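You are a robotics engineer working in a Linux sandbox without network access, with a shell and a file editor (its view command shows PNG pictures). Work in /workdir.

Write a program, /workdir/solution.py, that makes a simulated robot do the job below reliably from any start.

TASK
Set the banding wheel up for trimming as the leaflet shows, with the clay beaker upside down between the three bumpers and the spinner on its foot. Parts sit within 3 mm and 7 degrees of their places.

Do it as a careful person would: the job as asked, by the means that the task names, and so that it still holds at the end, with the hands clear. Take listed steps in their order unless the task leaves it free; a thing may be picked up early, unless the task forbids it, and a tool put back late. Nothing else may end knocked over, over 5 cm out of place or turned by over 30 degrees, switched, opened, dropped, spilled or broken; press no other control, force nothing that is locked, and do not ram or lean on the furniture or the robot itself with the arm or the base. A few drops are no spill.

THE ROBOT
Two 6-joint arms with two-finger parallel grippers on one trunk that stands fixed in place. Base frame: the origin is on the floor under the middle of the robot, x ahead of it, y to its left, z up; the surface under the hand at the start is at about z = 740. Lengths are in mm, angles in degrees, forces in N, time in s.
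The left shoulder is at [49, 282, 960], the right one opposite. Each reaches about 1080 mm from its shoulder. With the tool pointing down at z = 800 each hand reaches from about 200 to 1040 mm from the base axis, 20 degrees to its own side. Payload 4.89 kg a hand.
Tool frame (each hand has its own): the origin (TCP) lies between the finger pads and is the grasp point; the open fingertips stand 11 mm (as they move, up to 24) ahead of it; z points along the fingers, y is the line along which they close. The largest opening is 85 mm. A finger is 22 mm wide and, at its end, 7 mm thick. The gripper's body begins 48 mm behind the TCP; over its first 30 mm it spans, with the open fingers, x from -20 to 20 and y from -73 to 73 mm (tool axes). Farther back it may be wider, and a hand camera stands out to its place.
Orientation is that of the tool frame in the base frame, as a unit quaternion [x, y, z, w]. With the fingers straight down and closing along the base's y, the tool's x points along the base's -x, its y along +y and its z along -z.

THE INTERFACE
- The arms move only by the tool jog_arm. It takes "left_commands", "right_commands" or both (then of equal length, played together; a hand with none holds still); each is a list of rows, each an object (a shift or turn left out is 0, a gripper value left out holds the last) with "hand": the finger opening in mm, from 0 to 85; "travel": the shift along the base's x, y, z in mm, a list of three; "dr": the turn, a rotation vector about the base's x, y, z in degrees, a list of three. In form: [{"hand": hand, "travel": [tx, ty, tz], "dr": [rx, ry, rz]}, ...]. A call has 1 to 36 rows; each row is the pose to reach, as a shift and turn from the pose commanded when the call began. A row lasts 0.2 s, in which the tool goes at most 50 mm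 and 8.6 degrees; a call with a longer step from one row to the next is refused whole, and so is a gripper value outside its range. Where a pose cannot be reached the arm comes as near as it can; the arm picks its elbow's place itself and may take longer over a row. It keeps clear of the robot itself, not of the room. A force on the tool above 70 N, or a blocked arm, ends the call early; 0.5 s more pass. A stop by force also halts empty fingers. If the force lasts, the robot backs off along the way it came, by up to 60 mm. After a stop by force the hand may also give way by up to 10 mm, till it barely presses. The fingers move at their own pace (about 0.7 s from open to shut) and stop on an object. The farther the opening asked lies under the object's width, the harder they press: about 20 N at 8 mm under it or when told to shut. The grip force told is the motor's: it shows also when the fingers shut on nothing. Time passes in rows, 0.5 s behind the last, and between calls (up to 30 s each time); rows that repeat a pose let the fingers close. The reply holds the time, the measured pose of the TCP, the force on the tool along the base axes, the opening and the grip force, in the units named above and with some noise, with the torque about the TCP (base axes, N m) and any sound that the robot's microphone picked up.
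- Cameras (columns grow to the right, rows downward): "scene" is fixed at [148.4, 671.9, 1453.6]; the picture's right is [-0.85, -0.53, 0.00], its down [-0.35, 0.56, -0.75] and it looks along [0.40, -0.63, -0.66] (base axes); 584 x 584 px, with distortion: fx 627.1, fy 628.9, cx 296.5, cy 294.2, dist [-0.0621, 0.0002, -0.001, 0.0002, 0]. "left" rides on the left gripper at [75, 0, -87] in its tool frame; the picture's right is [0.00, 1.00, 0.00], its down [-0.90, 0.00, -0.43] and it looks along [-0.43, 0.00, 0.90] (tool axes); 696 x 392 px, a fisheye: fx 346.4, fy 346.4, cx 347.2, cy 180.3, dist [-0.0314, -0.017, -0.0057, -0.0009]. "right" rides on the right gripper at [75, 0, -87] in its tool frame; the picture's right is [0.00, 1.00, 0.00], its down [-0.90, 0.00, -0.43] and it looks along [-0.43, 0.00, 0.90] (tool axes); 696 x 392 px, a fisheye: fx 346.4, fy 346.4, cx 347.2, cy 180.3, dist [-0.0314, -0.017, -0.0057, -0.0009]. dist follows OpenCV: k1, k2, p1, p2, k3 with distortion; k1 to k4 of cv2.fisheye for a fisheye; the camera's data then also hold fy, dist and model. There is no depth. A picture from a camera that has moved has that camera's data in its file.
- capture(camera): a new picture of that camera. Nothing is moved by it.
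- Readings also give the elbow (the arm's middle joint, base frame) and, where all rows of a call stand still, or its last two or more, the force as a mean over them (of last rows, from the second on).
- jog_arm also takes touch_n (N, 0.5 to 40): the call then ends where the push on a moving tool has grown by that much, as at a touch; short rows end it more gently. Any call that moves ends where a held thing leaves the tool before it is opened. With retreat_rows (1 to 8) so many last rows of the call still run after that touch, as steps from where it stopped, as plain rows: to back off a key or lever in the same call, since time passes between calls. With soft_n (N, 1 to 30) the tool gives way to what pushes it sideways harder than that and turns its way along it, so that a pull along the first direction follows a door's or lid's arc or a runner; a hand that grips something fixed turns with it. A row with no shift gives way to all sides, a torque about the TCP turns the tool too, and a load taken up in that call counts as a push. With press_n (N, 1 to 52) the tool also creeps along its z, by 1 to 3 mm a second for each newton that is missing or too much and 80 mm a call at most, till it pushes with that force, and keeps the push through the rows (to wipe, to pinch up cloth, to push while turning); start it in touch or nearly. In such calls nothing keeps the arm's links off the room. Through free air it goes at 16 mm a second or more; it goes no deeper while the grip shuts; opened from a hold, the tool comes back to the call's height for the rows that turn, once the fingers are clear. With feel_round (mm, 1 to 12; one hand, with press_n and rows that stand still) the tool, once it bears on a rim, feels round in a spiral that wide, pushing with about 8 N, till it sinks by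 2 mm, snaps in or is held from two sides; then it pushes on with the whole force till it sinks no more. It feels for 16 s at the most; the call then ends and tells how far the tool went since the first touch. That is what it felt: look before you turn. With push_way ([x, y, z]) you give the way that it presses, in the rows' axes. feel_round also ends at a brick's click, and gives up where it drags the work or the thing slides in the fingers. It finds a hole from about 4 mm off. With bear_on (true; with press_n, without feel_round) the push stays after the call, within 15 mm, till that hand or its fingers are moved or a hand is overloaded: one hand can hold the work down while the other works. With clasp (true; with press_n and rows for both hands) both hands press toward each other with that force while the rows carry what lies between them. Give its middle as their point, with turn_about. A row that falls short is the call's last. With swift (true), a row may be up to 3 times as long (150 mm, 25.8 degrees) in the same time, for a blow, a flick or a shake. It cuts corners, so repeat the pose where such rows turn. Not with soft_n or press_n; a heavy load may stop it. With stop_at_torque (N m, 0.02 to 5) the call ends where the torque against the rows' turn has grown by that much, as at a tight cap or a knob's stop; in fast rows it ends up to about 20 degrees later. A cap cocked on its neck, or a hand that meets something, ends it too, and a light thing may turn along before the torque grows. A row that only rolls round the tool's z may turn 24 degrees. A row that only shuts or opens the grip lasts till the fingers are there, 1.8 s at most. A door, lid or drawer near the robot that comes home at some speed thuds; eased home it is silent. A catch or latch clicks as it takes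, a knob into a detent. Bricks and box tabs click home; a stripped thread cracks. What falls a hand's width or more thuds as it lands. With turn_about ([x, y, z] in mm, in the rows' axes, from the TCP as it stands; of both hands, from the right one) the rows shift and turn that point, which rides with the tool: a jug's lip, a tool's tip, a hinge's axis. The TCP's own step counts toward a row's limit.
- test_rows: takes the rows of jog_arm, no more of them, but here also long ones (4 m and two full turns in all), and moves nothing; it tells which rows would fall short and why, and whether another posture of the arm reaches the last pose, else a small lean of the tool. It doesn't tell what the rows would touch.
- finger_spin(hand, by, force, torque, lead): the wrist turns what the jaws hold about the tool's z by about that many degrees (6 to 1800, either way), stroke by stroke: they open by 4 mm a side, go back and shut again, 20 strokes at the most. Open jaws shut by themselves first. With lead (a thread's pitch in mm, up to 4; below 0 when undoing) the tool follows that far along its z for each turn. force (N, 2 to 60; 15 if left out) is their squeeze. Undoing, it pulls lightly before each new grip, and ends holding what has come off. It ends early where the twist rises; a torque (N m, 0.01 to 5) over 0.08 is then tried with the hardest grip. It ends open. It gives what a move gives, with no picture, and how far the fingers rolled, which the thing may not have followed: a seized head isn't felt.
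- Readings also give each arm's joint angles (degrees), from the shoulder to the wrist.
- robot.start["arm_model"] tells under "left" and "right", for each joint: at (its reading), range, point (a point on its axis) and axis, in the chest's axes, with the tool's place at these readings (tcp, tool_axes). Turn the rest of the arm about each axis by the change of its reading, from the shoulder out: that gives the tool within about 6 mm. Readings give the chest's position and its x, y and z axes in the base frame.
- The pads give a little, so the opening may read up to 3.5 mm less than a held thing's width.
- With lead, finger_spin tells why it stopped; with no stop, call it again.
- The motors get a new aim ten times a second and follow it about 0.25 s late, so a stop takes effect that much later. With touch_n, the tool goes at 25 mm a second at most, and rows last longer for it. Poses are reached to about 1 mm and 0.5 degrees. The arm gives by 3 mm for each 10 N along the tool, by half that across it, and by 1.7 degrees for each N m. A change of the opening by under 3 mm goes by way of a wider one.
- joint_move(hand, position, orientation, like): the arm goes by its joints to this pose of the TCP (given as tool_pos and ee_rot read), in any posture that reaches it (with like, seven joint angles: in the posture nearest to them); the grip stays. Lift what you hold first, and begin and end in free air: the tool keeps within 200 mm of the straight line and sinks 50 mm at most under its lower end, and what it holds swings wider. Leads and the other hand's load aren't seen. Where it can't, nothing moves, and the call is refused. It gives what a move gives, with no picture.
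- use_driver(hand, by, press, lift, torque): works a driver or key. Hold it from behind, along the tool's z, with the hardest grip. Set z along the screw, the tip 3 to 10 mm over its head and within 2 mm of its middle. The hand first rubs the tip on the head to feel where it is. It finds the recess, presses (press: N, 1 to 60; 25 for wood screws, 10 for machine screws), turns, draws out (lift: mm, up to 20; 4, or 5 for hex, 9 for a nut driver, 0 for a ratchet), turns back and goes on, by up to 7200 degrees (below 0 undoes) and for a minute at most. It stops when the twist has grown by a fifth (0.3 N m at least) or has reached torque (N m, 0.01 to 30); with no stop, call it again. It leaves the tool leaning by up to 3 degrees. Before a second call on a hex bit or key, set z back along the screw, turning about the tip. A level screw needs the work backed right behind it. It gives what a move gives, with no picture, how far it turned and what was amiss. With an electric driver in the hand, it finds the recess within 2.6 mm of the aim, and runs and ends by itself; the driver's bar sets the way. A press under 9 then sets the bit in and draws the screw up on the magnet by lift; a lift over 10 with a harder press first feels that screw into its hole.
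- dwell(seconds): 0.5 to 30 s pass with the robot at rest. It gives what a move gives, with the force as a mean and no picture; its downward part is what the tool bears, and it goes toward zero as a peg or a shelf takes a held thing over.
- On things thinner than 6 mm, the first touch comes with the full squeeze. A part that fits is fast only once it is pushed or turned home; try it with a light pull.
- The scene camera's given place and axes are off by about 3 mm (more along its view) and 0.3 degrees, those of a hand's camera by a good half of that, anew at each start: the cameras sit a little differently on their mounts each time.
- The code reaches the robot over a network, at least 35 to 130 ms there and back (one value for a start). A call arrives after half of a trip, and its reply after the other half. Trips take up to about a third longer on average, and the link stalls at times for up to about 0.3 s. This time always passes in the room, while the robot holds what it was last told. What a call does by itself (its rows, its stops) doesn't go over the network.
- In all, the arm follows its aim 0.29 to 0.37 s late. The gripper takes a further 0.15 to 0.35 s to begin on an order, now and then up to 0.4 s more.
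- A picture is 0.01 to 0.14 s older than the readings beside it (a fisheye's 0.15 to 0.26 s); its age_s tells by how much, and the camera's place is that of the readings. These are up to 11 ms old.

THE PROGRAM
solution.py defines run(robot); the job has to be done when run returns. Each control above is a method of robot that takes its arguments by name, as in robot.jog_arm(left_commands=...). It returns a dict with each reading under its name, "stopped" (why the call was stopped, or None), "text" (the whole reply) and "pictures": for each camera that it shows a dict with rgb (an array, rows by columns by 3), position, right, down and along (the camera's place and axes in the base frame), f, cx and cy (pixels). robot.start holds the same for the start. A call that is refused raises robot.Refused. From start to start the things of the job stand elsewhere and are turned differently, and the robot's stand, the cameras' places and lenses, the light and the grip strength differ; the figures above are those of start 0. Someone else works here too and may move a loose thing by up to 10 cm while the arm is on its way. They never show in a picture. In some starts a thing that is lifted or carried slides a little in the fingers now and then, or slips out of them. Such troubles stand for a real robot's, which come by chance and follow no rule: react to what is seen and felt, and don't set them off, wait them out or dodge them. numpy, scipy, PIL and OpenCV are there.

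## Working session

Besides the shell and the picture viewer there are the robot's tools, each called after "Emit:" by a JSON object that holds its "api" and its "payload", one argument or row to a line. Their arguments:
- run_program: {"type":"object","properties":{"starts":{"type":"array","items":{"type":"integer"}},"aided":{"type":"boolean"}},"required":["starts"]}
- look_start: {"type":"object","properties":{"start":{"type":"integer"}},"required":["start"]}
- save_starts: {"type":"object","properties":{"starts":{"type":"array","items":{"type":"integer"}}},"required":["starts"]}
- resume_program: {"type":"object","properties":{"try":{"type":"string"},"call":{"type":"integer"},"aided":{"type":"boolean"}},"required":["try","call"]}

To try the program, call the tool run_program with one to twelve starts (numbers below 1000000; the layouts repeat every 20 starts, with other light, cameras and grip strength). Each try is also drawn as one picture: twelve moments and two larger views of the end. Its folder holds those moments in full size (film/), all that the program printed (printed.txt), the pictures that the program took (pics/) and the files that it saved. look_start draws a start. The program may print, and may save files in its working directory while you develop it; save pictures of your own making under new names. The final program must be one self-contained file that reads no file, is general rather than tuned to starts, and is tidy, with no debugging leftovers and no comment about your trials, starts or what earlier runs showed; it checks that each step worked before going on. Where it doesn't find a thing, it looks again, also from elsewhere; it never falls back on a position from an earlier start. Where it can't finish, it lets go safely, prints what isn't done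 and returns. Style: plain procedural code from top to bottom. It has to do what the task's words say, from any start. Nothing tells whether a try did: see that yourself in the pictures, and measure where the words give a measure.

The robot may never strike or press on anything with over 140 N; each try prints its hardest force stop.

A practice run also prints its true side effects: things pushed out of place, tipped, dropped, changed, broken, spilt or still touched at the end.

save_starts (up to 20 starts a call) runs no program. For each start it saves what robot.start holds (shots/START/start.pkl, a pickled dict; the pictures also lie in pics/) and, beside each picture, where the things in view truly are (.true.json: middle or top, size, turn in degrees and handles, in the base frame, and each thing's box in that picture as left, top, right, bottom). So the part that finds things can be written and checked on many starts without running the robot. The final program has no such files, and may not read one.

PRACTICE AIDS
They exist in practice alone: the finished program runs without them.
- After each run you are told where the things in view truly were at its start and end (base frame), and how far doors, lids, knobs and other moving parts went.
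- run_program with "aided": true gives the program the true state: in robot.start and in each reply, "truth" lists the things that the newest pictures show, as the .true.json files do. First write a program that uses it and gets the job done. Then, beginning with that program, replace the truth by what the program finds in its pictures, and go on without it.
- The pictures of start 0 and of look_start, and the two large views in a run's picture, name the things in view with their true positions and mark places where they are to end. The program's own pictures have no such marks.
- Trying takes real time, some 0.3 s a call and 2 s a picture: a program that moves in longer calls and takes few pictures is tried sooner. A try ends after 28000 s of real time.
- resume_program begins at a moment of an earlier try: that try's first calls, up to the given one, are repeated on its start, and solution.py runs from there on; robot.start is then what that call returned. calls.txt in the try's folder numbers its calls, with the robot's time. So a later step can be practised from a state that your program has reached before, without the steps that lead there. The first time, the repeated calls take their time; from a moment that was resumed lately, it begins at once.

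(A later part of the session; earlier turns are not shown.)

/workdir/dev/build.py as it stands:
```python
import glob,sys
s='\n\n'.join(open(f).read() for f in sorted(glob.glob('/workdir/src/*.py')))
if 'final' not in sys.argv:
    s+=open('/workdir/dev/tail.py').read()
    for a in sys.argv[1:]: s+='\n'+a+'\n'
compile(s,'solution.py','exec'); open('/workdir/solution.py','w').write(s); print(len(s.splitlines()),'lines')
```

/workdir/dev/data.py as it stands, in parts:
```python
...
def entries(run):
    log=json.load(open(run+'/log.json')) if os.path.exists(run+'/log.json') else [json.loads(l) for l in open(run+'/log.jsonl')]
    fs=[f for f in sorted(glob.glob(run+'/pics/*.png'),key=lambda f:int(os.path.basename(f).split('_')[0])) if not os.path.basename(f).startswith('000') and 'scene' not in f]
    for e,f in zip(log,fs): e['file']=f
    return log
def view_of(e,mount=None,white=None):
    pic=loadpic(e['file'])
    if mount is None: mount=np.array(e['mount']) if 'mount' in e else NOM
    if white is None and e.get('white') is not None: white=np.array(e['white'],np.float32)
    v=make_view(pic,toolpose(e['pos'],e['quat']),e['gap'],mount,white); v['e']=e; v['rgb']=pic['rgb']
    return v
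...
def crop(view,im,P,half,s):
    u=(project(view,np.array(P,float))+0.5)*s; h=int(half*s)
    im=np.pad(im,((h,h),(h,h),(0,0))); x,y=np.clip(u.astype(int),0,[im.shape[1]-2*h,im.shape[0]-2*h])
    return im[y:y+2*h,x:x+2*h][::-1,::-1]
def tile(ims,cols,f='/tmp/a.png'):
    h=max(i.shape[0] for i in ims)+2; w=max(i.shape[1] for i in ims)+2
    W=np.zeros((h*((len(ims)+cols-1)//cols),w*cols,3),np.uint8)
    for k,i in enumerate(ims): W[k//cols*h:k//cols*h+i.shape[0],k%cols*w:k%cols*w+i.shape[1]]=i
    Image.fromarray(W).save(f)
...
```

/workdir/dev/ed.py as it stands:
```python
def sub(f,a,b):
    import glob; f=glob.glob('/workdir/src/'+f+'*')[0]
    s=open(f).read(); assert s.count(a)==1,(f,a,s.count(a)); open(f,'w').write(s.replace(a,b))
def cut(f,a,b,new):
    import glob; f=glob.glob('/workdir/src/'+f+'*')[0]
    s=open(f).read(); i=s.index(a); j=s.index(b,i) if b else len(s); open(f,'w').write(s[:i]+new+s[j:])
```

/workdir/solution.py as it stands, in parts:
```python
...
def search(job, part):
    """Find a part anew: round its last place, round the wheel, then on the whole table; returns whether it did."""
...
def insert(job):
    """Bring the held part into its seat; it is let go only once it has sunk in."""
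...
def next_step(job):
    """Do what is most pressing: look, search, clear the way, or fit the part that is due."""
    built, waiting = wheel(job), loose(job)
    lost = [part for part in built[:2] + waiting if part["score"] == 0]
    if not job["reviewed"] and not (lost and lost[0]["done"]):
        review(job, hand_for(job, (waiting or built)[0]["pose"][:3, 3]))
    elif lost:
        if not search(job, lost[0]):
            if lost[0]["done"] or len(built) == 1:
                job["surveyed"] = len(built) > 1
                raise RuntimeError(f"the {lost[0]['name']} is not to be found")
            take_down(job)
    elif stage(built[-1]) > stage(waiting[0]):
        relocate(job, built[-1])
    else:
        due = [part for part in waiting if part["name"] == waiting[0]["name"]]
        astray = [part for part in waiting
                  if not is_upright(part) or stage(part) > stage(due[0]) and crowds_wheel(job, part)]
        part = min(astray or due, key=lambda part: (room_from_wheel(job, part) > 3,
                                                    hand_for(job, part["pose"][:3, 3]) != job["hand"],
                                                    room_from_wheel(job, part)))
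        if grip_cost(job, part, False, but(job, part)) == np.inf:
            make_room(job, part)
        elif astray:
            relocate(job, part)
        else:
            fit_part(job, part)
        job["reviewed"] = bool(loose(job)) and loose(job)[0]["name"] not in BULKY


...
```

```bash
cd /workdir && grep -E "=====|!!" runs/032_start185/trace.txt | cut -c1-160; cat dev/tr.sh
```

```text
  90.7  relocate ======== post cpu 46
 147.9  fit_part ======== pan cpu 49
 189.4  fit_part ======== bearing cpu 52
 240.5  fit_part ======== head cpu 56
 257.5      !! move RuntimeError('the head slipped out of the fingers')
 291.8  fit_part ======== head cpu 59
 316.4      !! move RuntimeError('the head slipped out of the fingers')
 611.7   relocate ======== pan cpu 270
 648.9      !! travel RuntimeError('the left hand met something on its way down')
 868.1   relocate ======== bearing cpu 443
 904.1       !! move RuntimeError('the right hand did not get where it was sent: stopped in row 17 (right hand): the held thing left the tool; the commanded pos
1126.0   relocate ======== bearing cpu 606
1162.8      !! travel RuntimeError('the left hand met something on its way down')
1529.6   relocate ======== pan cpu 923
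1567.6     !! pick RuntimeError('the pan is not where it was')
1880.7   relocate ======== pan cpu 1140
1920.2     !! pick RuntimeError('the pan is not where it was')
# usage: tr.sh RUN from_time to_time [grep -v pattern]
awk -v a=$2 -v b=$3 '$1+0>=a && $1+0<=b' /workdir/runs/$1/trace.txt | grep -v -E "${4:-rated_grasps|travel}" | sed -E 's/stopped in row [0-9]+ \([a-z]+ hand\):.*//; s/, /,/g; s/ +/ /g' | cut -c1-170
```

View /workdir/runs/032_start185/film.png

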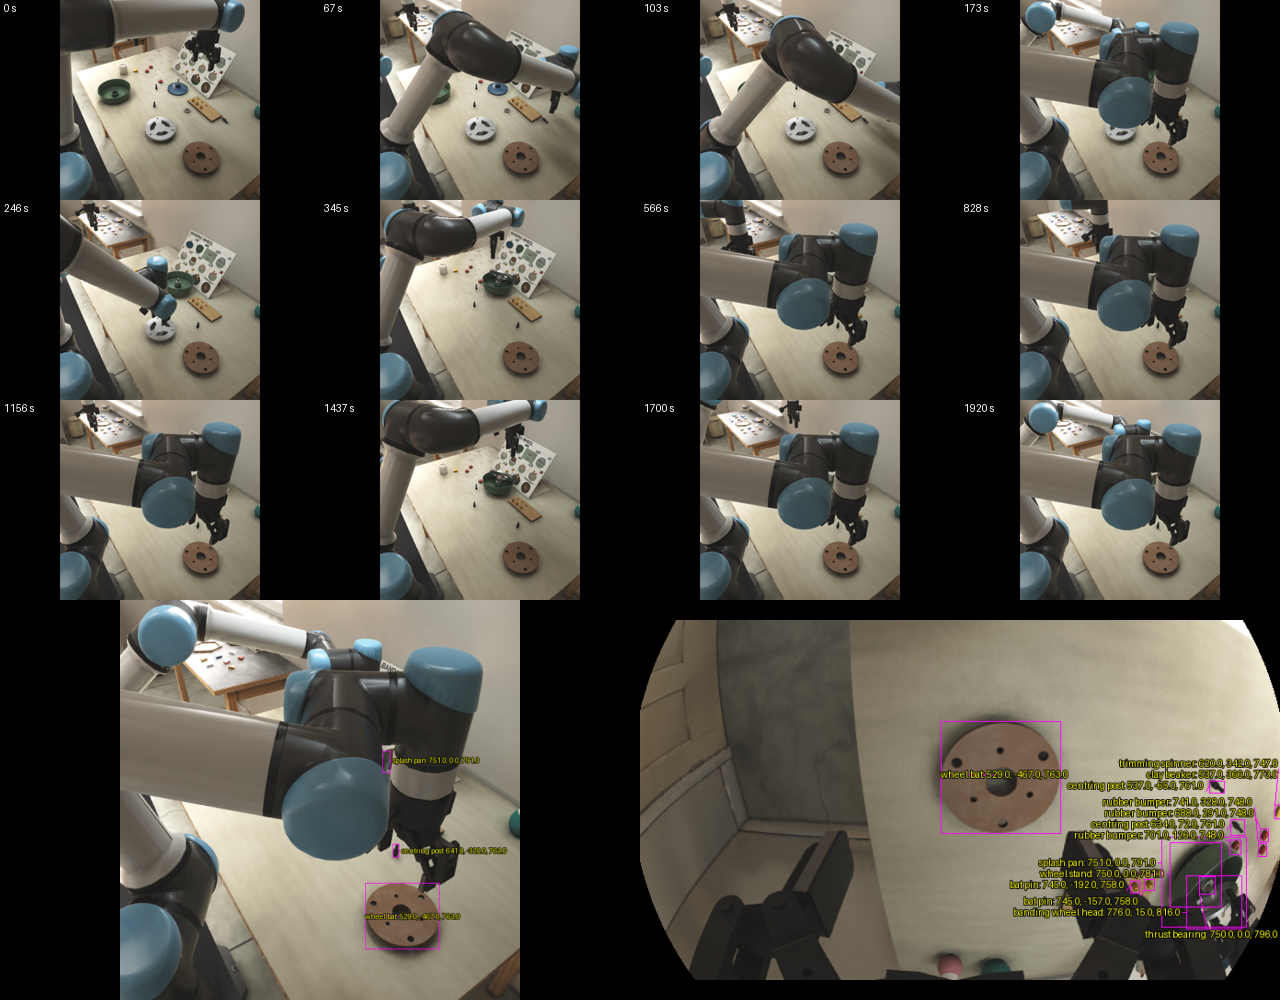

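```bash
cd /workdir && bash dev/tr.sh 032_start185 291 700 | head -70; cd dev && cat > t.py <<'EOF'
from data import *
L=entries('/workdir/runs/032_start185')
I=[i for i,e in enumerate(L) if 305<e['clock']<375]
ims=[]
for i in I[:9]:
    e=L[i]; print(i,e['tag'],e['hand'],round(e['clock']),[(t['centre'],t['tilt']) for t in e['truth'] if 'head' in t['name']])
    v=view_of(e); ims.append(crop(v,cv2.resize(v['rgb'],None,fx=1.3,fy=1.3),(765,10,815),150,1.3))
tile(ims,3)
EOF
python3 t.py
```

```text
 291.8 spot: #45 True head@[462.0,-260.0,756.0] t0 s0.97 ERR[-0.0,0.0,0.0] T0 dyaw-0.3
 291.8 inspect: True head@[462.0,-260.0,756.0] t0 s0.97 ERR[-0.0,0.0,0.0] T0 dyaw-0.3
 291.8 search: True head@[462.0,-260.0,756.0] t0 s0.97 ERR[-0.0,0.0,0.0] T0 dyaw-0.3
 291.8 fit_part ======== head cpu 59
 291.8 pick head@[462.0,-260.0,756.0] t0 s0.97 ERR[-0.0,0.0,0.0] T0 dyaw-0.3
 299.0 confirm: #46 True head@[461.9,-259.6,756.0] t0 s0.85 ERR[-0.1,0.4,0.0] T0 dyaw-0.4
 300.6 confirm: #47 True head@[462.1,-259.9,756.0] t0 s0.87 ERR[0.1,0.1,0.0] T0 dyaw-0.4
 303.1 move: touch=6 -> False at [449.7,-261.5,780.4] foot F[0.2,-0.3,0.0] gap 60.5 
 303.1 confirm: #48 True head@[462.1,-259.6,756.0] t0 s0.81 ERR[0.1,0.4,0.0] T0 dyaw-0.3
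 307.2 align: [-0.22,0.53,-0.07] aim [450.86,-261.93,760.43]
 311.1 track: #49 head@[460.6,-259.4,782.0] t0 s0.82 ERR[-0.4,-0.4,-0.0] T0 dyaw-0.3 in hand [-11.32,0.01,40.56] axis [-0.2,0.1] gap 53.6
 311.1 pick: head@[460.6,-259.4,782.0] t0 s0.82 ERR[-0.4,-0.4,-0.0] T0 dyaw-0.3
 311.1 insert 
 316.4 !! move RuntimeError('the head slipped out of the fingers')
 316.4 recover 
 318.8 review 
 327.1 confirm: #51 True pan@[750.7,-0.2,788.3] t0 s0.40 ERR[-0.3,-0.2,-2.7] T3
 327.1 confirm: #51 False bearing@[749.3,-0.2,796.0] t0 s0.48 ERR[-0.7,-0.2,0.0] T0
 339.6 confirm: #54 False bearing@[749.3,-0.2,796.0] t0 s0.48 ERR[-0.7,-0.2,0.0] T0
 339.6 confirm: #54 False bearing@[750.7,-0.2,796.0] t0 s0.00 ERR[0.7,-0.2,0.0] T0
 339.6 search bearing@[749.3,-0.2,796.0] t0 s0.00 ERR[-0.7,-0.2,0.0] T0
 353.1 spot: #57 False bearing@[749.3,-0.2,796.0] t0 s0.00 ERR[-0.7,-0.2,0.0] T0
 386.1 spot: #60 False bearing@[749.3,-0.2,796.0] t0 s0.00 ERR[-0.7,-0.2,0.0] T0
 386.1 sweep 
 451.9 spot: #72 True bearing@[786.4,91.6,778.9] t90 s0.50 ERR[36.4,91.6,-17.1] T0
 451.9 inspect bearing@[786.4,91.6,778.9] t90 s0.50 ERR[36.4,91.6,-17.1] T0
 491.2 spot: #74 False bearing@[786.4,91.6,778.9] t90 s0.00 ERR[36.4,91.6,-17.1] T0
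 491.2 inspect: bearing@[786.4,91.6,778.9] t90 s0.00 ERR[36.4,91.6,-17.1] T0
 491.2 spot: #74 True bearing@[1018.9,245.2,751.8] t25 s0.42 ERR[268.9,245.2,-44.2] T0
 491.2 inspect bearing@[1018.9,245.2,751.8] t25 s0.42 ERR[268.9,245.2,-44.2] T0
 531.6 spot: #76 False bearing@[1018.9,245.2,751.8] t25 s0.00 ERR[268.9,245.2,-44.2] T0
 531.6 inspect: bearing@[1018.9,245.2,751.8] t25 s0.00 ERR[268.9,245.2,-44.2] T0
 531.6 spot: #76 False bearing@[1018.9,245.2,751.8] t25 s0.00 ERR[268.9,245.2,-44.2] T0
 531.6 sweep 
 611.7 spot: #88 False bearing@[1018.9,245.2,751.8] t25 s0.00 ERR[268.9,245.2,-44.2] T0
 611.7 search: bearing@[1018.9,245.2,751.8] t25 s0.00 ERR[268.9,245.2,-44.2] T0
 611.7 take_down 
 611.7 relocate ======== pan cpu 270
 611.7 pick pan@[750.7,-0.2,788.3] t0 s0.40 ERR[-0.3,-0.2,-2.7] T3
 648.9 move: touch=10 -> True at [750.7,0.5,865.4] foot F[0.0,0.5,0.6] gap 62.4 
 648.9 recover 
 651.2 review 
 658.1 confirm: #90 True pan@[750.5,-1.2,788.3] t0 s0.42 ERR[-0.5,-1.2,-2.7] T3
 658.1 confirm: #90 True bearing@[748.5,-1.1,796.0] t0 s0.32 ERR[-1.5,-1.1,0.0] T0
 658.1 confirm: #90 False head@[750.5,-1.2,818.0] t0 s0.00 ERR[-24.5,-17.2,2.0] T51 dyaw23.0
 658.1 search head@[751.0,4.8,852.2] t0 s0.00 ERR[-24.0,-11.2,36.2] T51 dyaw-7.4
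 669.2 spot: #93 False head@[751.0,4.8,852.2] t0 s0.00 ERR[-24.0,-11.2,36.2] T51 dyaw-7.4
49 pick right 311 [([461.0, -259.0, 782.0], 0)]
50 look_at right 323 [([776.0, 15.0, 816.0], 51)]
51 look_at right 327 [([776.0, 15.0, 816.0], 51)]
52 look_at right 332 [([776.0, 15.0, 816.0], 51)]
53 look_at right 336 [([776.0, 15.0, 816.0], 51)]
54 look_at right 340 [([776.0, 15.0, 816.0], 51)]
55 look_at right 345 [([776.0, 15.0, 816.0], 51)]
56 look_at right 348 [([776.0, 15.0, 816.0], 51)]
57 look_at right 353 [([776.0, 15.0, 816.0], 51)]
```

View /tmp/a.png

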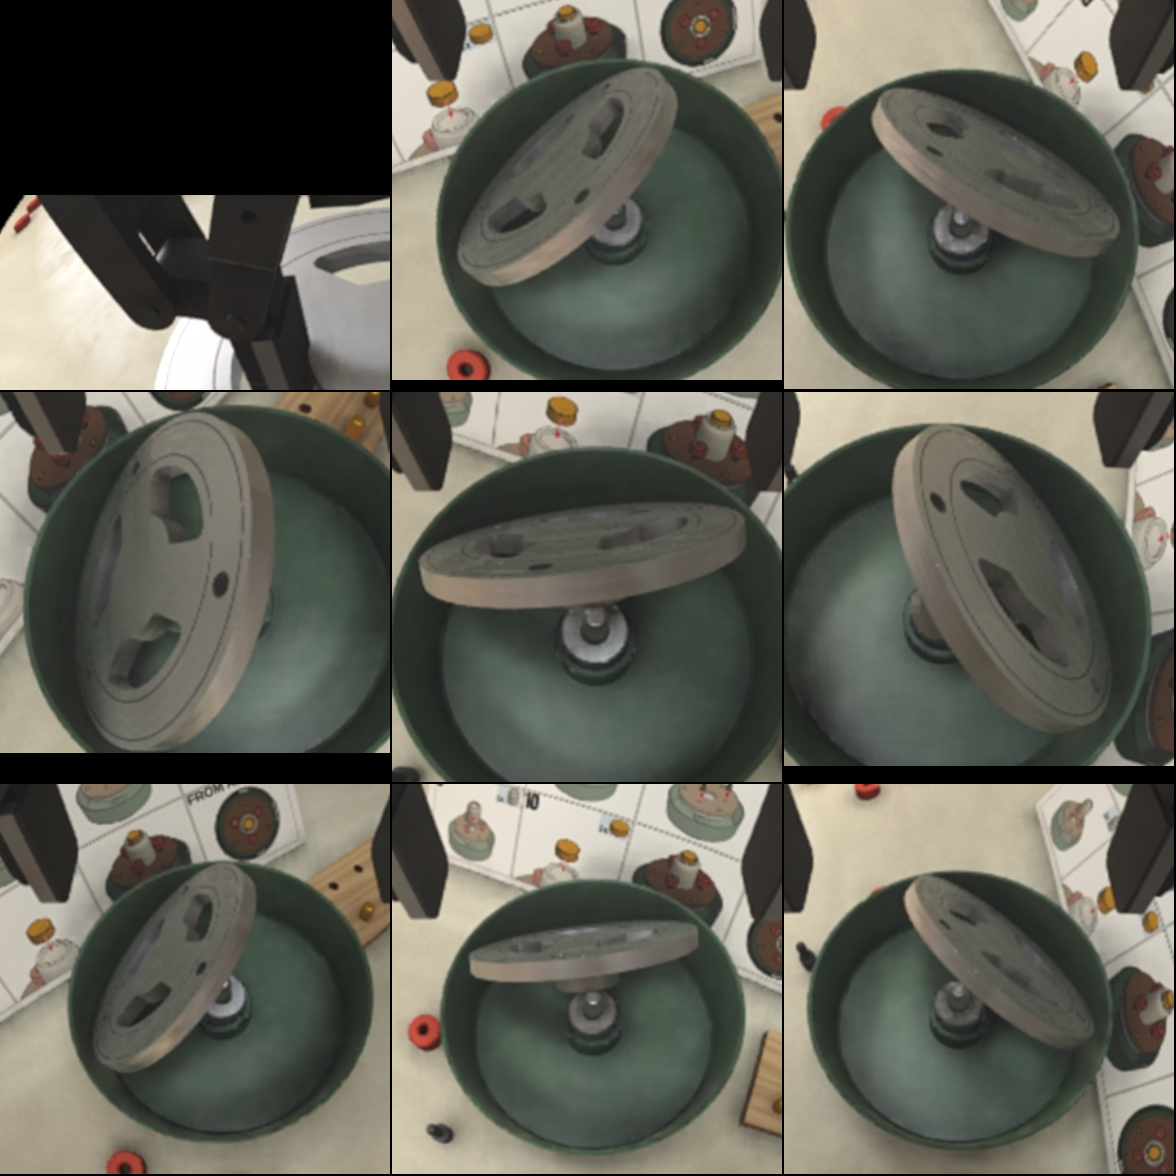

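```bash
cd /workdir && python3 - <<'EOF'
import sys; sys.path.insert(0,'dev')
from ed import *
sub('f','''        if not search(job, lost[0]):
''','''        if not search(job, lost[0]):
            job["setbacks"] += 2
''')
EOF
python3 dev/build.py final && rm -rf src_v6 && cp -r src src_v6 && cp solution.py final_v6.py && grep -n -i -E "truth|open\(|debug|trial|start [0-9]" solution.py; tail -22 solution.py
```

```text
1661 lines
    except (RuntimeError, job["robot"].Refused) as trouble:
        print("Setback:", trouble)
        job.update(upset=True, reviewed=False, setbacks=job["setbacks"] + 1)
    return not job["upset"]


def run(robot):
    job = {"robot": robot, "state": robot.start, "mount": {}, "white": {}, "maps": None, "parts": [],
           "hand": None, "hold": None, "surveyed": False, "reviewed": False, "upset": False, "setbacks": 0}
    most_built = 0
    for _ in range(150):
        attempt(job, next_step if job["surveyed"] else survey)
        if len(wheel(job)) > most_built:
            most_built, job["setbacks"] = len(wheel(job)), 0
        complete = job["reviewed"] and not loose(job)
        if complete or job["setbacks"] > 10:
            break
    for _ in range(3):
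        if attempt(job, park):
            break
    missing = ", ".join(part["name"] for part in loose(job))
    print("The wheel is set up." if complete else "Not done: " + (missing or "the wheel could not be looked over"))
```

Emit:
{"api": "run_program", "payload": {
  "starts": [200,202,205,207,210,211,212,213,215,216,217,219]
}}

```text
start 200: the program ran to its end; ended at 562 s after 324 calls; force stops 0; side effects: none; picture: runs/033_start200/film.png
truly, at the start (base frame, mm): wheel stand middle [563.0, -34.0, 781.0], turned -97.0 degrees; splash pan middle [358.0, 119.0, 768.0], turned -179.0 degrees; thrust bearing middle [689.0, -409.0, 746.0], turned -60.0 degrees; banding wheel head middle [343.0, -128.0, 756.0], turned 168.0 degrees; wheel bat middle [476.0, -400.0, 763.0], turned -73.0 degrees; bat pin middle [690.0, -180.0, 758.0], turned -90.0 degrees; centring post middle [783.0, -267.0, 761.0], turned 36.0 degrees; rubber bumper middle [729.0, -17.0, 748.0], turned -137.0 degrees; bat pin middle [704.0, -66.0, 752.0], turned 172.0 degrees; centring post middle [820.0, -317.0, 761.0], turned 159.0 degrees; rubber bumper middle [743.0, 319.0, 748.0], turned 149.0 degrees; bat pin middle [690.0, -250.0, 758.0], turned -90.0 degrees; centring post middle [738.0, -129.0, 761.0], turned -66.0 degrees; rubber bumper middle [624.0, 326.0, 748.0], turned -88.0 degrees; clay beaker middle [559.0, 366.0, 773.0], turned -77.0 degrees; trimming spinner middle [568.0, 267.0, 747.0], turned -132.0 degrees
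truly, at the end (base frame, mm): wheel stand middle [563.0, -34.0, 781.0], turned -97.0 degrees; splash pan middle [562.0, -33.0, 788.0], turned -179.0 degrees; thrust bearing middle [563.0, -34.0, 796.0], turned -15.0 degrees; banding wheel head middle [563.0, -34.0, 818.0], turned 180.0 degrees; wheel bat middle [564.0, -34.0, 839.0], turned -60.0 degrees; bat pin middle [509.0, -2.0, 837.0], turned -75.0 degrees; centring post middle [526.0, -55.0, 856.0], turned 36.0 degrees; rubber bumper middle [564.0, 10.0, 866.0], turned -62.0 degrees; bat pin middle [563.0, -97.0, 837.0], turned -126.0 degrees; centring post middle [602.0, -55.0, 856.0], turned 175.0 degrees; rubber bumper middle [526.0, -55.0, 866.0], turned 119.0 degrees; bat pin middle [617.0, -2.0, 837.0], turned -60.0 degrees; centring post middle [564.0, 9.0, 856.0], turned -110.0 degrees; rubber bumper middle [602.0, -55.0, 866.0], turned -118.0 degrees; clay beaker middle [564.0, -33.0, 877.0], turned -123.0 degrees; trimming spinner middle [563.0, -33.0, 913.0], turned -162.0 degrees
The wheel is set up.

start 202: the program ran to its end; ended at 695 s after 393 calls; force stops 0; side effects: none; picture: runs/033_start202/film.png
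truly, at the start (base frame, mm): wheel stand middle [420.0, 11.0, 781.0], turned -90.0 degrees; splash pan middle [527.0, 218.0, 768.0], turned -88.0 degrees; thrust bearing middle [711.0, -215.0, 746.0], turned 60.0 degrees; banding wheel head middle [433.0, -174.0, 756.0], turned -18.0 degrees; wheel bat middle [559.0, -413.0, 763.0], turned -107.0 degrees; bat pin middle [635.0, 32.0, 752.0], turned 25.0 degrees; centring post middle [770.0, -295.0, 761.0], turned -118.0 degrees; rubber bumper middle [679.0, 72.0, 748.0], turned -20.0 degrees; bat pin middle [589.0, -56.0, 746.0], turned -159.0 degrees; centring post middle [667.0, 144.0, 761.0], turned 165.0 degrees; rubber bumper middle [751.0, 253.0, 748.0], turned -94.0 degrees; bat pin middle [619.0, -178.0, 758.0], turned -73.0 degrees; centring post middle [770.0, -134.0, 761.0], turned -1.0 degrees; rubber bumper middle [761.0, 428.0, 748.0], turned -84.0 degrees; clay beaker middle [475.0, 405.0, 773.0], turned -99.0 degrees; trimming spinner middle [667.0, 333.0, 747.0], turned -93.0 degrees
truly, at the end (base frame, mm): splash pan middle [420.0, 11.0, 788.0], turned -104.0 degrees; banding wheel head middle [421.0, 11.0, 818.0], turned 0.0 degrees; wheel bat middle [421.0, 10.0, 839.0], turned 0.0 degrees; bat pin middle [475.0, -22.0, 837.0], turned 25.0 degrees; centring post middle [421.0, -34.0, 856.0], turned -87.0 degrees; rubber bumper middle [458.0, 32.0, 866.0], turned -34.0 degrees; bat pin middle [366.0, -21.0, 837.0], turned -141.0 degrees; centring post middle [458.0, 31.0, 856.0], turned 150.0 degrees; rubber bumper middle [383.0, 31.0, 866.0], turned -124.0 degrees; bat pin middle [421.0, 73.0, 837.0], turned -44.0 degrees; centring post middle [383.0, 31.0, 856.0], turned -2.0 degrees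; rubber bumper middle [421.0, -34.0, 866.0], turned -144.0 degrees; clay beaker middle [420.0, 10.0, 877.0], turned -144.0 degrees; trimming spinner middle [420.0, 11.0, 913.0], turned -124.0 degrees; bat rest middle [559.0, -412.0, 749.0], turned -107.0 degrees
The wheel is set up.

start 205: the program ran to its end; ended at 785 s after 443 calls; force stops 0; side effects: none; picture: runs/033_start205/film.png
truly, at the start (base frame, mm): wheel stand middle [750.0, 0.0, 781.0], turned 87.0 degrees; splash pan middle [389.0, 160.0, 768.0], turned -164.0 degrees; thrust bearing middle [674.0, -193.0, 746.0], turned 175.0 degrees; banding wheel head middle [468.0, -236.0, 756.0], turned 101.0 degrees; wheel bat middle [529.0, -467.0, 763.0], turned -85.0 degrees; bat pin middle [745.0, -157.0, 758.0], turned -90.0 degrees; centring post middle [537.0, -64.0, 761.0], turned 60.0 degrees; rubber bumper middle [701.0, 126.0, 748.0], turned -117.0 degrees; bat pin middle [746.0, -192.0, 758.0], turned -90.0 degrees; centring post middle [796.0, -363.0, 747.0], turned 173.0 degrees; rubber bumper middle [688.0, 291.0, 748.0], turned 113.0 degrees; bat pin middle [746.0, -227.0, 758.0], turned -90.0 degrees; centring post middle [634.0, 73.0, 761.0], turned 155.0 degrees; rubber bumper middle [741.0, 328.0, 748.0], turned -89.0 degrees; clay beaker middle [537.0, 366.0, 773.0], turned -80.0 degrees; trimming spinner middle [620.0, 342.0, 747.0], turned -58.0 degrees
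truly, at the end (base frame, mm): wheel stand middle [750.0, 0.0, 781.0], turned 87.0 degrees; splash pan middle [750.0, 0.0, 788.0], turned -179.0 degrees; banding wheel head middle [750.0, 0.0, 818.0], turned 105.0 degrees; wheel bat middle [751.0, -1.0, 839.0], turned -15.0 degrees; bat pin middle [795.0, -45.0, 837.0], turned -150.0 degrees; centring post middle [740.0, -43.0, 856.0], turned 44.0 degrees; rubber bumper middle [720.0, 30.0, 866.0], turned -58.0 degrees; bat pin middle [690.0, -17.0, 837.0], turned -149.0 degrees; centring post middle [720.0, 30.0, 856.0], turned 165.0 degrees; rubber bumper middle [740.0, -43.0, 866.0], turned 72.0 degrees; bat pin middle [767.0, 61.0, 837.0], turned -60.0 degrees; rubber bumper middle [793.0, 11.0, 866.0], turned -104.0 degrees; clay beaker middle [751.0, 0.0, 877.0], turned -141.0 degrees; trimming spinner middle [751.0, 0.0, 913.0], turned -72.0 degrees; bat rest middle [529.0, -465.0, 749.0], turned -84.0 degrees
Setback: the pan slipped out of the fingers
The wheel is set up.

start 207: the program ran to its end; ended at 742 s after 415 calls; force stops 0; side effects: none; picture: runs/033_start207/film.png
truly, at the start (base frame, mm): wheel stand middle [594.0, -51.0, 781.0], turned -4.0 degrees; splash pan middle [605.0, 172.0, 768.0], turned 99.0 degrees; thrust bearing middle [805.0, -156.0, 756.0], turned 145.0 degrees; banding wheel head middle [583.0, -253.0, 756.0], turned 0.0 degrees; wheel bat middle [571.0, -478.0, 763.0], turned -88.0 degrees; bat pin middle [740.0, -180.0, 758.0], turned -90.0 degrees; centring post middle [792.0, -78.0, 761.0], turned -24.0 degrees; rubber bumper middle [762.0, 136.0, 748.0], turned 3.0 degrees; bat pin middle [709.0, -43.0, 752.0], turned -14.0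 degrees; centring post middle [784.0, 31.0, 761.0], turned 95.0 degrees; rubber bumper middle [819.0, 347.0, 748.0], turned -63.0 degrees; bat pin middle [740.0, -250.0, 758.0], turned -90.0 degrees; centring post middle [848.0, -297.0, 761.0], turned 58.0 degrees; rubber bumper middle [730.0, 384.0, 748.0], turned -117.0 degrees; clay beaker middle [541.0, 348.0, 773.0], turned -79.0 degrees; trimming spinner middle [657.0, 337.0, 747.0], turned -179.0 degrees
truly, at the end (base frame, mm): splash pan middle [593.0, -52.0, 788.0], turned 84.0 degrees; banding wheel head middle [594.0, -51.0, 818.0], turned 2.0 degrees; wheel bat middle [594.0, -52.0, 839.0], turned 2.0 degrees; bat pin middle [592.0, 11.0, 837.0], turned -73.0 degrees; centring post middle [595.0, -95.0, 856.0], turned -22.0 degrees; rubber bumper middle [630.0, -29.0, 866.0], turned -11.0 degrees; bat pin middle [540.0, -85.0, 837.0], turned -29.0 degrees; centring post middle [555.0, -32.0, 856.0], turned 98.0 degrees; rubber bumper middle [594.0, -95.0, 866.0], turned -92.0 degrees; bat pin middle [649.0, -82.0, 837.0], turned -74.0 degrees; centring post middle [630.0, -29.0, 856.0], turned 74.0 degrees; rubber bumper middle [555.0, -31.0, 866.0], turned -161.0 degrees; clay beaker middle [593.0, -52.0, 877.0], turned -107.0 degrees; trimming spinner middle [593.0, -51.0, 913.0], turned 153.0 degrees; bat rest middle [570.0, -477.0, 749.0], turned -88.0 degrees
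The wheel is set up.

start 210: the program ran to its end; ended at 572 s after 328 calls; force stops 0; side effects: none; picture: runs/033_start210/film.png
truly, at the start (base frame, mm): wheel stand middle [502.0, -49.0, 781.0], turned 169.0 degrees; splash pan middle [571.0, 148.0, 768.0], turned -88.0 degrees; thrust bearing middle [728.0, -93.0, 746.0], turned 141.0 degrees; banding wheel head middle [370.0, -272.0, 756.0], turned 98.0 degrees; wheel bat middle [599.0, -534.0, 763.0], turned -97.0 degrees; bat pin middle [669.0, -213.0, 758.0], turned -84.0 degrees; centring post middle [736.0, 98.0, 761.0], turned 172.0 degrees; rubber bumper middle [647.0, -40.0, 748.0], turned -43.0 degrees; bat pin middle [702.0, -46.0, 752.0], turned 123.0 degrees; centring post middle [827.0, -277.0, 761.0], turned -176.0 degrees; rubber bumper middle [713.0, 170.0, 748.0], turned -69.0 degrees; bat pin middle [676.0, -282.0, 758.0], turned -84.0 degrees; centring post middle [609.0, -261.0, 761.0], turned 60.0 degrees; rubber bumper middle [661.0, 319.0, 748.0], turned -51.0 degrees; clay beaker middle [522.0, 315.0, 773.0], turned -84.0 degrees; trimming spinner middle [596.0, 320.0, 747.0], turned -93.0 degrees
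truly, at the end (base frame, mm): splash pan middle [502.0, -49.0, 788.0], turned -104.0 degrees; banding wheel head middle [503.0, -49.0, 818.0], turned 120.0 degrees; wheel bat middle [503.0, -50.0, 839.0], turned 0.0 degrees; bat pin middle [557.0, -81.0, 837.0], turned -68.0 degrees; centring post middle [503.0, -93.0, 856.0], turned 173.0 degrees; rubber bumper middle [465.0, -28.0, 866.0], turned -177.0 degrees; bat pin middle [502.0, 14.0, 837.0], turned 137.0 degrees; centring post middle [540.0, -28.0, 856.0], turned 155.0 degrees; rubber bumper middle [541.0, -28.0, 866.0], turned -84.0 degrees; bat pin middle [448.0, -81.0, 837.0], turned -53.0 degrees; centring post middle [465.0, -28.0, 856.0], turned 91.0 degrees; rubber bumper middle [503.0, -94.0, 866.0], turned -95.0 degrees; clay beaker middle [502.0, -49.0, 877.0], turned -113.0 degrees; trimming spinner middle [502.0, -49.0, 913.0], turned -123.0 degrees; bat rest middle [599.0, -534.0, 749.0], turned -96.0 degrees
The wheel is set up.

start 211: the program ran to its end; ended at 736 s after 426 calls; force stops 0; side effects: none; picture: runs/033_start211/film.png
truly, at the start (base frame, mm): wheel stand middle [620.0, -41.0, 781.0], turned -95.0 degrees; splash pan middle [469.0, 179.0, 768.0], turned -16.0 degrees; thrust bearing middle [761.0, -400.0, 746.0], turned 102.0 degrees; banding wheel head middle [594.0, -224.0, 756.0], turned 90.0 degrees; wheel bat middle [543.0, -469.0, 763.0], turned -95.0 degrees; bat pin middle [749.0, -189.0, 758.0], turned -86.0 degrees; centring post middle [685.0, -374.0, 761.0], turned 3.0 degrees; rubber bumper middle [716.0, 66.0, 748.0], turned -19.0 degrees; bat pin middle [764.0, -44.0, 752.0], turned -150.0 degrees; centring post middle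 [755.0, 120.0, 761.0], turned 31.0 degrees; rubber bumper middle [824.0, 338.0, 748.0], turned -60.0 degrees; bat pin middle [753.0, -259.0, 758.0], turned -86.0 degrees; centring post middle [715.0, 20.0, 761.0], turned -20.0 degrees; rubber bumper middle [746.0, 348.0, 748.0], turned 121.0 degrees; clay beaker middle [544.0, 367.0, 773.0], turned -90.0 degrees; trimming spinner middle [691.0, 332.0, 747.0], turned -87.0 degrees
truly, at the end (base frame, mm): splash pan middle [619.0, -41.0, 788.0], turned -31.0 degrees; banding wheel head middle [620.0, -41.0, 818.0], turned 119.0 degrees; wheel bat middle [620.0, -40.0, 839.0], turned -1.0 degrees; bat pin middle [674.0, -73.0, 837.0], turned -86.0 degrees; centring post middle [583.0, -18.0, 856.0], turned 48.0 degrees; rubber bumper middle [619.0, -84.0, 866.0], turned 70.0 degrees; bat pin middle [621.0, 22.0, 837.0], turned 87.0 degrees; rubber bumper middle [657.0, -20.0, 866.0], turned -91.0 degrees; bat pin middle [565.0, -71.0, 837.0], turned -70.0 degrees; centring post middle [619.0, -84.0, 856.0], turned 40.0 degrees; rubber bumper middle [583.0, -17.0, 866.0], turned 89.0 degrees; clay beaker middle [620.0, -40.0, 877.0], turned -137.0 degrees; trimming spinner middle [621.0, -39.0, 913.0], turned -118.0 degrees; bat rest middle [543.0, -469.0, 749.0], turned -95.0 degrees
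The wheel is set up.

start 212: the program ran to its end; ended at 658 s after 372 calls; force stops 0; side effects: none; picture: runs/033_start212/film.png
truly, at the start (base frame, mm): wheel stand middle [507.0, -131.0, 781.0], turned 22.0 degrees; splash pan middle [512.0, 99.0, 768.0], turned -96.0 degrees; thrust bearing middle [826.0, -478.0, 746.0], turned -143.0 degrees; banding wheel head middle [577.0, -355.0, 756.0], turned -104.0 degrees; wheel bat middle [669.0, -565.0, 763.0], turned -113.0 degrees; bat pin middle [714.0, -175.0, 752.0], turned -152.0 degrees; centring post middle [799.0, -270.0, 761.0], turned 93.0 degrees; rubber bumper middle [759.0, -100.0, 748.0], turned -33.0 degrees; bat pin middle [705.0, -286.0, 758.0], turned -88.0 degrees; centring post middle [747.0, -30.0, 761.0], turned -1.0 degrees; rubber bumper middle [791.0, 244.0, 748.0], turned -74.0 degrees; bat pin middle [707.0, -321.0, 758.0], turned -88.0 degrees; centring post middle [644.0, -99.0, 761.0], turned 156.0 degrees; rubber bumper middle [665.0, 230.0, 748.0], turned -86.0 degrees; clay beaker middle [562.0, 293.0, 773.0], turned -76.0 degrees; trimming spinner middle [734.0, 157.0, 747.0], turned -123.0 degrees
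truly, at the end (base frame, mm): splash pan middle [506.0, -131.0, 788.0], turned -142.0 degrees; banding wheel head middle [506.0, -131.0, 818.0], turned -76.0 degrees; wheel bat middle [505.0, -131.0, 839.0], turned -76.0 degrees; bat pin middle [489.0, -192.0, 837.0], turned -152.0 degrees; centring post middle [517.0, -89.0, 856.0], turned 123.0 degrees; rubber bumper middle [536.0, -162.0, 866.0], turned -34.0 degrees; bat pin middle [462.0, -86.0, 837.0], turned -133.0 degrees; centring post middle [464.0, -142.0, 856.0], turned -3.0 degrees; rubber bumper middle [517.0, -89.0, 866.0], turned -105.0 degrees; bat pin middle [567.0, -115.0, 837.0], turned -73.0 degrees; centring post middle [536.0, -162.0, 856.0], turned 155.0 degrees; rubber bumper middle [464.0, -142.0, 866.0], turned -131.0 degrees; clay beaker middle [505.0, -130.0, 877.0], turned -123.0 degrees; trimming spinner middle [505.0, -129.0, 913.0], turned -146.0 degrees; bat rest middle [669.0, -565.0, 749.0], turned -113.0 degrees
Setback: the pan is not where it was
The wheel is set up.

start 213: the program ran to its end; ended at 684 s after 385 calls; force stops 0; side effects: none; picture: runs/033_start213/film.png
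truly, at the start (base frame, mm): wheel stand middle [649.0, -40.0, 781.0], turned -89.0 degrees; splash pan middle [630.0, 145.0, 768.0], turned -90.0 degrees; thrust bearing middle [836.0, -354.0, 746.0], turned -5.0 degrees; banding wheel head middle [610.0, -315.0, 756.0], turned -87.0 degrees; wheel bat middle [535.0, -528.0, 763.0], turned -78.0 degrees; bat pin middle [655.0, -148.0, 752.0], turned 49.0 degrees; centring post middle [545.0, -123.0, 761.0], turned 52.0 degrees; rubber bumper middle [772.0, 29.0, 748.0], turned -89.0 degrees; bat pin middle [740.0, -265.0, 758.0], turned -90.0 degrees; centring post middle [601.0, -187.0, 761.0], turned 152.0 degrees; rubber bumper middle [763.0, 176.0, 748.0], turned -100.0 degrees; bat pin middle [740.0, -300.0, 758.0], turned -90.0 degrees; centring post middle [436.0, -313.0, 761.0], turned -29.0 degrees; rubber bumper middle [795.0, 252.0, 748.0], turned -101.0 degrees; clay beaker middle [546.0, 329.0, 773.0], turned -90.0 degrees; trimming spinner middle [634.0, 290.0, 747.0], turned -32.0 degrees
truly, at the end (base frame, mm): wheel stand middle [649.0, -40.0, 781.0], turned -89.0 degrees; splash pan middle [648.0, -41.0, 788.0], turned -105.0 degrees; banding wheel head middle [649.0, -41.0, 818.0], turned -74.0 degrees; wheel bat middle [649.0, -41.0, 839.0], turned -74.0 degrees; bat pin middle [633.0, -102.0, 837.0], turned 52.0 degrees; centring post middle [680.0, -71.0, 856.0], turned 23.0 degrees; rubber bumper middle [680.0, -72.0, 866.0], turned -119.0 degrees; bat pin middle [604.0, 3.0, 837.0], turned -136.0 degrees; centring post middle [659.0, 1.0, 856.0], turned 137.0 degrees; rubber bumper middle [607.0, -54.0, 866.0], turned -114.0 degrees; centring post middle [607.0, -53.0, 856.0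], turned -13.0 degrees; rubber bumper middle [659.0, 1.0, 866.0], turned -131.0 degrees; clay beaker middle [648.0, -41.0, 877.0], turned -135.0 degrees; trimming spinner middle [648.0, -41.0, 913.0], turned -62.0 degrees; bat rest middle [535.0, -528.0, 749.0], turned -78.0 degrees
The wheel is set up.

start 215: the program ran to its end; ended at 712 s after 396 calls; force stops 0; side effects: none; picture: runs/033_start215/film.png
truly, at the start (base frame, mm): wheel stand middle [601.0, -17.0, 781.0], turned -126.0 degrees; splash pan middle [627.0, 200.0, 768.0], turned -87.0 degrees; thrust bearing middle [659.0, -299.0, 746.0], turned 31.0 degrees; banding wheel head middle [528.0, -253.0, 756.0], turned 172.0 degrees; wheel bat middle [614.0, -474.0, 763.0], turned -127.0 degrees; bat pin middle [744.0, -170.0, 758.0], turned -86.0 degrees; centring post middle [640.0, -215.0, 761.0], turned -106.0 degrees; rubber bumper middle [729.0, -23.0, 748.0], turned -155.0 degrees; bat pin middle [757.0, -114.0, 746.0], turned 5.0 degrees; centring post middle [767.0, 112.0, 761.0], turned 133.0 degrees; rubber bumper middle [904.0, 290.0, 748.0], turned -61.0 degrees; bat pin middle [748.0, -240.0, 758.0], turned -86.0 degrees; centring post middle [639.0, -151.0, 761.0], turned -99.0 degrees; rubber bumper middle [714.0, 405.0, 748.0], turned -39.0 degrees; clay beaker middle [545.0, 387.0, 773.0], turned -117.0 degrees; trimming spinner middle [779.0, 260.0, 747.0], turned -126.0 degrees
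truly, at the end (base frame, mm): splash pan middle [600.0, -18.0, 788.0], turned -103.0 degrees; banding wheel head middle [600.0, -17.0, 818.0], turned -179.0 degrees; wheel bat middle [600.0, -18.0, 839.0], turned -59.0 degrees; bat pin middle [545.0, 13.0, 837.0], turned -71.0 degrees; centring post middle [562.0, -40.0, 856.0], turned -75.0 degrees; rubber bumper middle [638.0, -39.0, 866.0], turned -4.0 degrees; bat pin middle [601.0, -81.0, 837.0], turned 49.0 degrees; centring post middle [637.0, -39.0, 856.0], turned 119.0 degrees; rubber bumper middle [562.0, -40.0, 866.0], turned -89.0 degrees; bat pin middle [654.0, 15.0, 837.0], turned -55.0 degrees; centring post middle [599.0, 26.0, 856.0], turned -173.0 degrees; rubber bumper middle [599.0, 26.0, 866.0], turned -84.0 degrees; clay beaker middle [600.0, -17.0, 877.0], turned -160.0 degrees; trimming spinner middle [600.0, -17.0, 913.0], turned -155.0 degrees; bat rest middle [614.0, -473.0, 749.0], turned -127.0 degrees
The wheel is set up.

start 216: the program ran to its end; ended at 590 s after 353 calls; force stops 0; side effects: none; picture: runs/033_start216/film.png
truly, at the start (base frame, mm): wheel stand middle [633.0, 55.0, 781.0], turned -90.0 degrees; splash pan middle [498.0, 280.0, 768.0], turned 81.0 degrees; thrust bearing middle [795.0, -277.0, 746.0], turned -159.0 degrees; banding wheel head middle [596.0, -142.0, 756.0], turned -68.0 degrees; wheel bat middle [598.0, -357.0, 763.0], turned -72.0 degrees; bat pin middle [794.0, 60.0, 752.0], turned 124.0 degrees; centring post middle [747.0, -289.0, 761.0], turned 165.0 degrees; rubber bumper middle [665.0, 236.0, 748.0], turned -70.0 degrees; bat pin middle [740.0, -115.0, 758.0], turned -90.0 degrees; centring post middle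 [753.0, -366.0, 761.0], turned -6.0 degrees; rubber bumper middle [782.0, 450.0, 748.0], turned -23.0 degrees; bat pin middle [740.0, -150.0, 758.0], turned -90.0 degrees; centring post middle [927.0, -230.0, 761.0], turned -174.0 degrees; rubber bumper middle [625.0, 446.0, 748.0], turned -64.0 degrees; clay beaker middle [522.0, 455.0, 773.0], turned 40.0 degrees; trimming spinner middle [654.0, 394.0, 747.0], turned -84.0 degrees
truly, at the end (base frame, mm): wheel stand middle [633.0, 55.0, 781.0], turned -90.0 degrees; splash pan middle [632.0, 54.0, 788.0], turned 60.0 degrees; thrust bearing middle [632.0, 55.0, 796.0], turned -83.0 degrees; banding wheel head middle [633.0, 55.0, 818.0], turned -60.0 degrees; wheel bat middle [632.0, 55.0, 839.0], turned -60.0 degrees; bat pin middle [687.0, 86.0, 837.0], turned 124.0 degrees; centring post middle [594.0, 34.0, 856.0], turned -106.0 degrees; rubber bumper middle [632.0, 99.0, 866.0], turned -85.0 degrees; bat pin middle [578.0, 87.0, 837.0], turned -136.0 degrees; centring post middle [669.0, 33.0, 856.0], turned 24.0 degrees; rubber bumper middle [669.0, 33.0, 866.0], turned -54.0 degrees; bat pin middle [632.0, -8.0, 837.0], turned -75.0 degrees; centring post middle [632.0, 98.0, 856.0], turned 156.0 degrees; rubber bumper middle [593.0, 34.0, 866.0], turned -75.0 degrees; clay beaker middle [632.0, 55.0, 877.0], turned -5.0 degrees; trimming spinner middle [631.0, 54.0, 913.0], turned -114.0 degrees
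The wheel is set up.

start 217: the program ran to its end; ended at 1202 s after 677 calls; force stops 0; side effects: none; picture: runs/033_start217/film.png
truly, at the start (base frame, mm): wheel stand middle [511.0, 32.0, 781.0], turned -133.0 degrees; splash pan middle [552.0, 257.0, 768.0], turned 0.0 degrees; thrust bearing middle [735.0, -35.0, 746.0], turned 12.0 degrees; banding wheel head middle [425.0, -171.0, 756.0], turned -3.0 degrees; wheel bat middle [626.0, -395.0, 763.0], turned -103.0 degrees; bat pin middle [715.0, -101.0, 758.0], turned -95.0 degrees; centring post middle [758.0, -350.0, 761.0], turned 81.0 degrees; rubber bumper middle [765.0, 218.0, 748.0], turned 124.0 degrees; bat pin middle [712.0, -136.0, 758.0], turned -95.0 degrees; centring post middle [638.0, -10.0, 761.0], turned 135.0 degrees; rubber bumper middle [784.0, 333.0, 748.0], turned -72.0 degrees; bat pin middle [709.0, -171.0, 758.0], turned -95.0 degrees; centring post middle [673.0, -37.0, 761.0], turned -22.0 degrees; rubber bumper middle [698.0, 401.0, 748.0], turned 105.0 degrees; clay beaker middle [510.0, 421.0, 773.0], turned -159.0 degrees; trimming spinner middle [593.0, 414.0, 747.0], turned -88.0 degrees
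truly, at the end (base frame, mm): wheel stand middle [511.0, 32.0, 781.0], turned -133.0 degrees; splash pan middle [511.0, 32.0, 788.0], turned -30.0 degrees; thrust bearing middle [511.0, 32.0, 796.0], turned -77.0 degrees; banding wheel head middle [511.0, 32.0, 818.0], turned -2.0 degrees; wheel bat middle [511.0, 31.0, 839.0], turned -2.0 degrees; bat pin middle [565.0, -2.0, 837.0], turned -127.0 degrees; centring post middle [572.0, -75.0, 747.0], turned -147.0 degrees; rubber bumper middle [765.0, 218.0, 748.0], turned 124.0 degrees; bat pin middle [455.0, 2.0, 837.0], turned -127.0 degrees; centring post middle [509.0, -12.0, 856.0], turned -2.0 degrees; rubber bumper middle [784.0, 333.0, 748.0], turned -72.0 degrees; bat pin middle [513.0, 94.0, 837.0], turned 141.0 degrees; centring post middle [549.0, 51.0, 856.0], turned -23.0 degrees; rubber bumper middle [698.0, 401.0, 748.0], turned 105.0 degrees; clay beaker middle [510.0, 421.0, 773.0], turned -159.0 degrees; trimming spinner middle [593.0, 414.0, 747.0], turned -88.0 degrees
Setback: the pin slipped out of the fingers
Setback: the bat slipped out of the fingers
Setback: the post slipped out of the fingers
Setback: there is no free spot for the post
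Setback: there is no free spot for the post
Setback: there is no free spot for the post
Setback: there is no free spot for the post
Setback: there is no free spot for the post
Setback: there is no free spot for the post
Setback: there is no free spot for the post
Setback: there is no free spot for the post
Setback: there is no free spot for the post
Setback: there is no free spot for the post
Not done: post, bumper, bumper, bumper, beaker, spinner

start 219: the program ran to its end; ended at 774 s after 469 calls; force stops 0; side effects: none; picture: runs/033_start219/film.png
truly, at the start (base frame, mm): wheel stand middle [789.0, 33.0, 781.0], turned -85.0 degrees; splash pan middle [531.0, 229.0, 768.0], turned -70.0 degrees; thrust bearing middle [788.0, -412.0, 746.0], turned -23.0 degrees; banding wheel head middle [582.0, -151.0, 756.0], turned -42.0 degrees; wheel bat middle [675.0, -390.0, 763.0], turned -90.0 degrees; bat pin middle [801.0, -136.0, 758.0], turned -93.0 degrees; centring post middle [675.0, 58.0, 761.0], turned 163.0 degrees; rubber bumper middle [726.0, 290.0, 748.0], turned 154.0 degrees; bat pin middle [799.0, -171.0, 758.0], turned -93.0 degrees; centring post middle [852.0, -67.0, 761.0], turned -104.0 degrees; rubber bumper middle [797.0, 244.0, 748.0], turned -50.0 degrees; bat pin middle [797.0, -206.0, 758.0], turned -93.0 degrees; centring post middle [557.0, -358.0, 761.0], turned 20.0 degrees; rubber bumper middle [810.0, 307.0, 748.0], turned -126.0 degrees; clay beaker middle [535.0, 419.0, 773.0], turned -91.0 degrees; trimming spinner middle [706.0, 415.0, 747.0], turned -94.0 degrees
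truly, at the end (base frame, mm): wheel stand middle [789.0, 33.0, 781.0], turned -85.0 degrees; splash pan middle [789.0, 32.0, 788.0], turned -85.0 degrees; thrust bearing middle [789.0, 32.0, 796.0], turned 21.0 degrees; banding wheel head middle [789.0, 33.0, 818.0], turned 1.0 degrees; wheel bat middle [790.0, 33.0, 839.0], turned -119.0 degrees; bat pin middle [735.0, 1.0, 837.0], turned -153.0 degrees; centring post middle [827.0, 55.0, 856.0], turned 149.0 degrees; rubber bumper middle [827.0, 54.0, 866.0], turned 140.0 degrees; bat pin middle [844.0, 2.0, 837.0], turned -47.0 degrees; centring post middle [790.0, -11.0, 856.0], turned -104.0 degrees; rubber bumper middle [752.0, 54.0, 866.0], turned -65.0 degrees; bat pin middle [789.0, 96.0, 837.0], turned -78.0 degrees; centring post middle [752.0, 54.0, 856.0], turned 67.0 degrees; rubber bumper middle [790.0, -11.0, 866.0], turned -141.0 degrees; clay beaker middle [789.0, 33.0, 877.0], turned -135.0 degrees; trimming spinner middle [789.0, 33.0, 913.0], turned -124.0 degrees
Setback: the fingers met something on their way down to the head
The wheel is set up.
```

```bash
cd /workdir && ls runs/033_start217 && ls runs/033_start217/pics | tail -3 && sed -n '1,3p' runs/033_start217/calls.txt | cut -c1-200 && tail -45 runs/033_start217/calls.txt | cut -c1-170
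```

```text
calls.txt
film
film.png
pics
printed.txt
solution.py
725_right.png
729_right.json
729_right.png
1 2.3 s jog_arm
2 4.5 s jog_arm
3 4.6 s capture
633 1119.4 s jog_arm
634 1124.5 s jog_arm
635 1127.0 s jog_arm
636 1127.1 s capture
637 1128.2 s jog_arm
638 1131.9 s jog_arm
639 1134.0 s jog_arm
640 1134.1 s capture
641 1137.6 s jog_arm
642 1141.1 s jog_arm
643 1141.1 s capture
644 1145.1 s jog_arm
645 1145.1 s capture
646 1146.0 s test_rows
647 1146.1 s test_rows
648 1149.6 s jog_arm
649 1155.0 s jog_arm
650 1155.0 s capture
651 1157.4 s jog_arm
652 1157.5 s capture
653 1159.3 s jog_arm
654 1160.8 s jog_arm
655 1160.8 s capture
656 1162.4 s test_rows
657 1162.5 s test_rows
658 1162.5 s test_rows
659 1164.4 s jog_arm
660 1169.1 s jog_arm
661 1169.1 s capture
662 1170.5 s jog_arm
663 1173.4 s jog_arm
664 1175.1 s jog_arm
665 1176.4 s jog_arm
666 1177.6 s jog_arm
667 1178.7 s jog_arm
668 1183.8 s jog_arm
669 1186.3 s jog_arm
670 1186.3 s capture
671 1187.5 s jog_arm
672 1191.0 s jog_arm
673 1193.1 s jog_arm
674 1193.1 s capture
675 1196.9 s jog_arm
676 1200.4 s jog_arm
677 1201.7 s jog_arm
```

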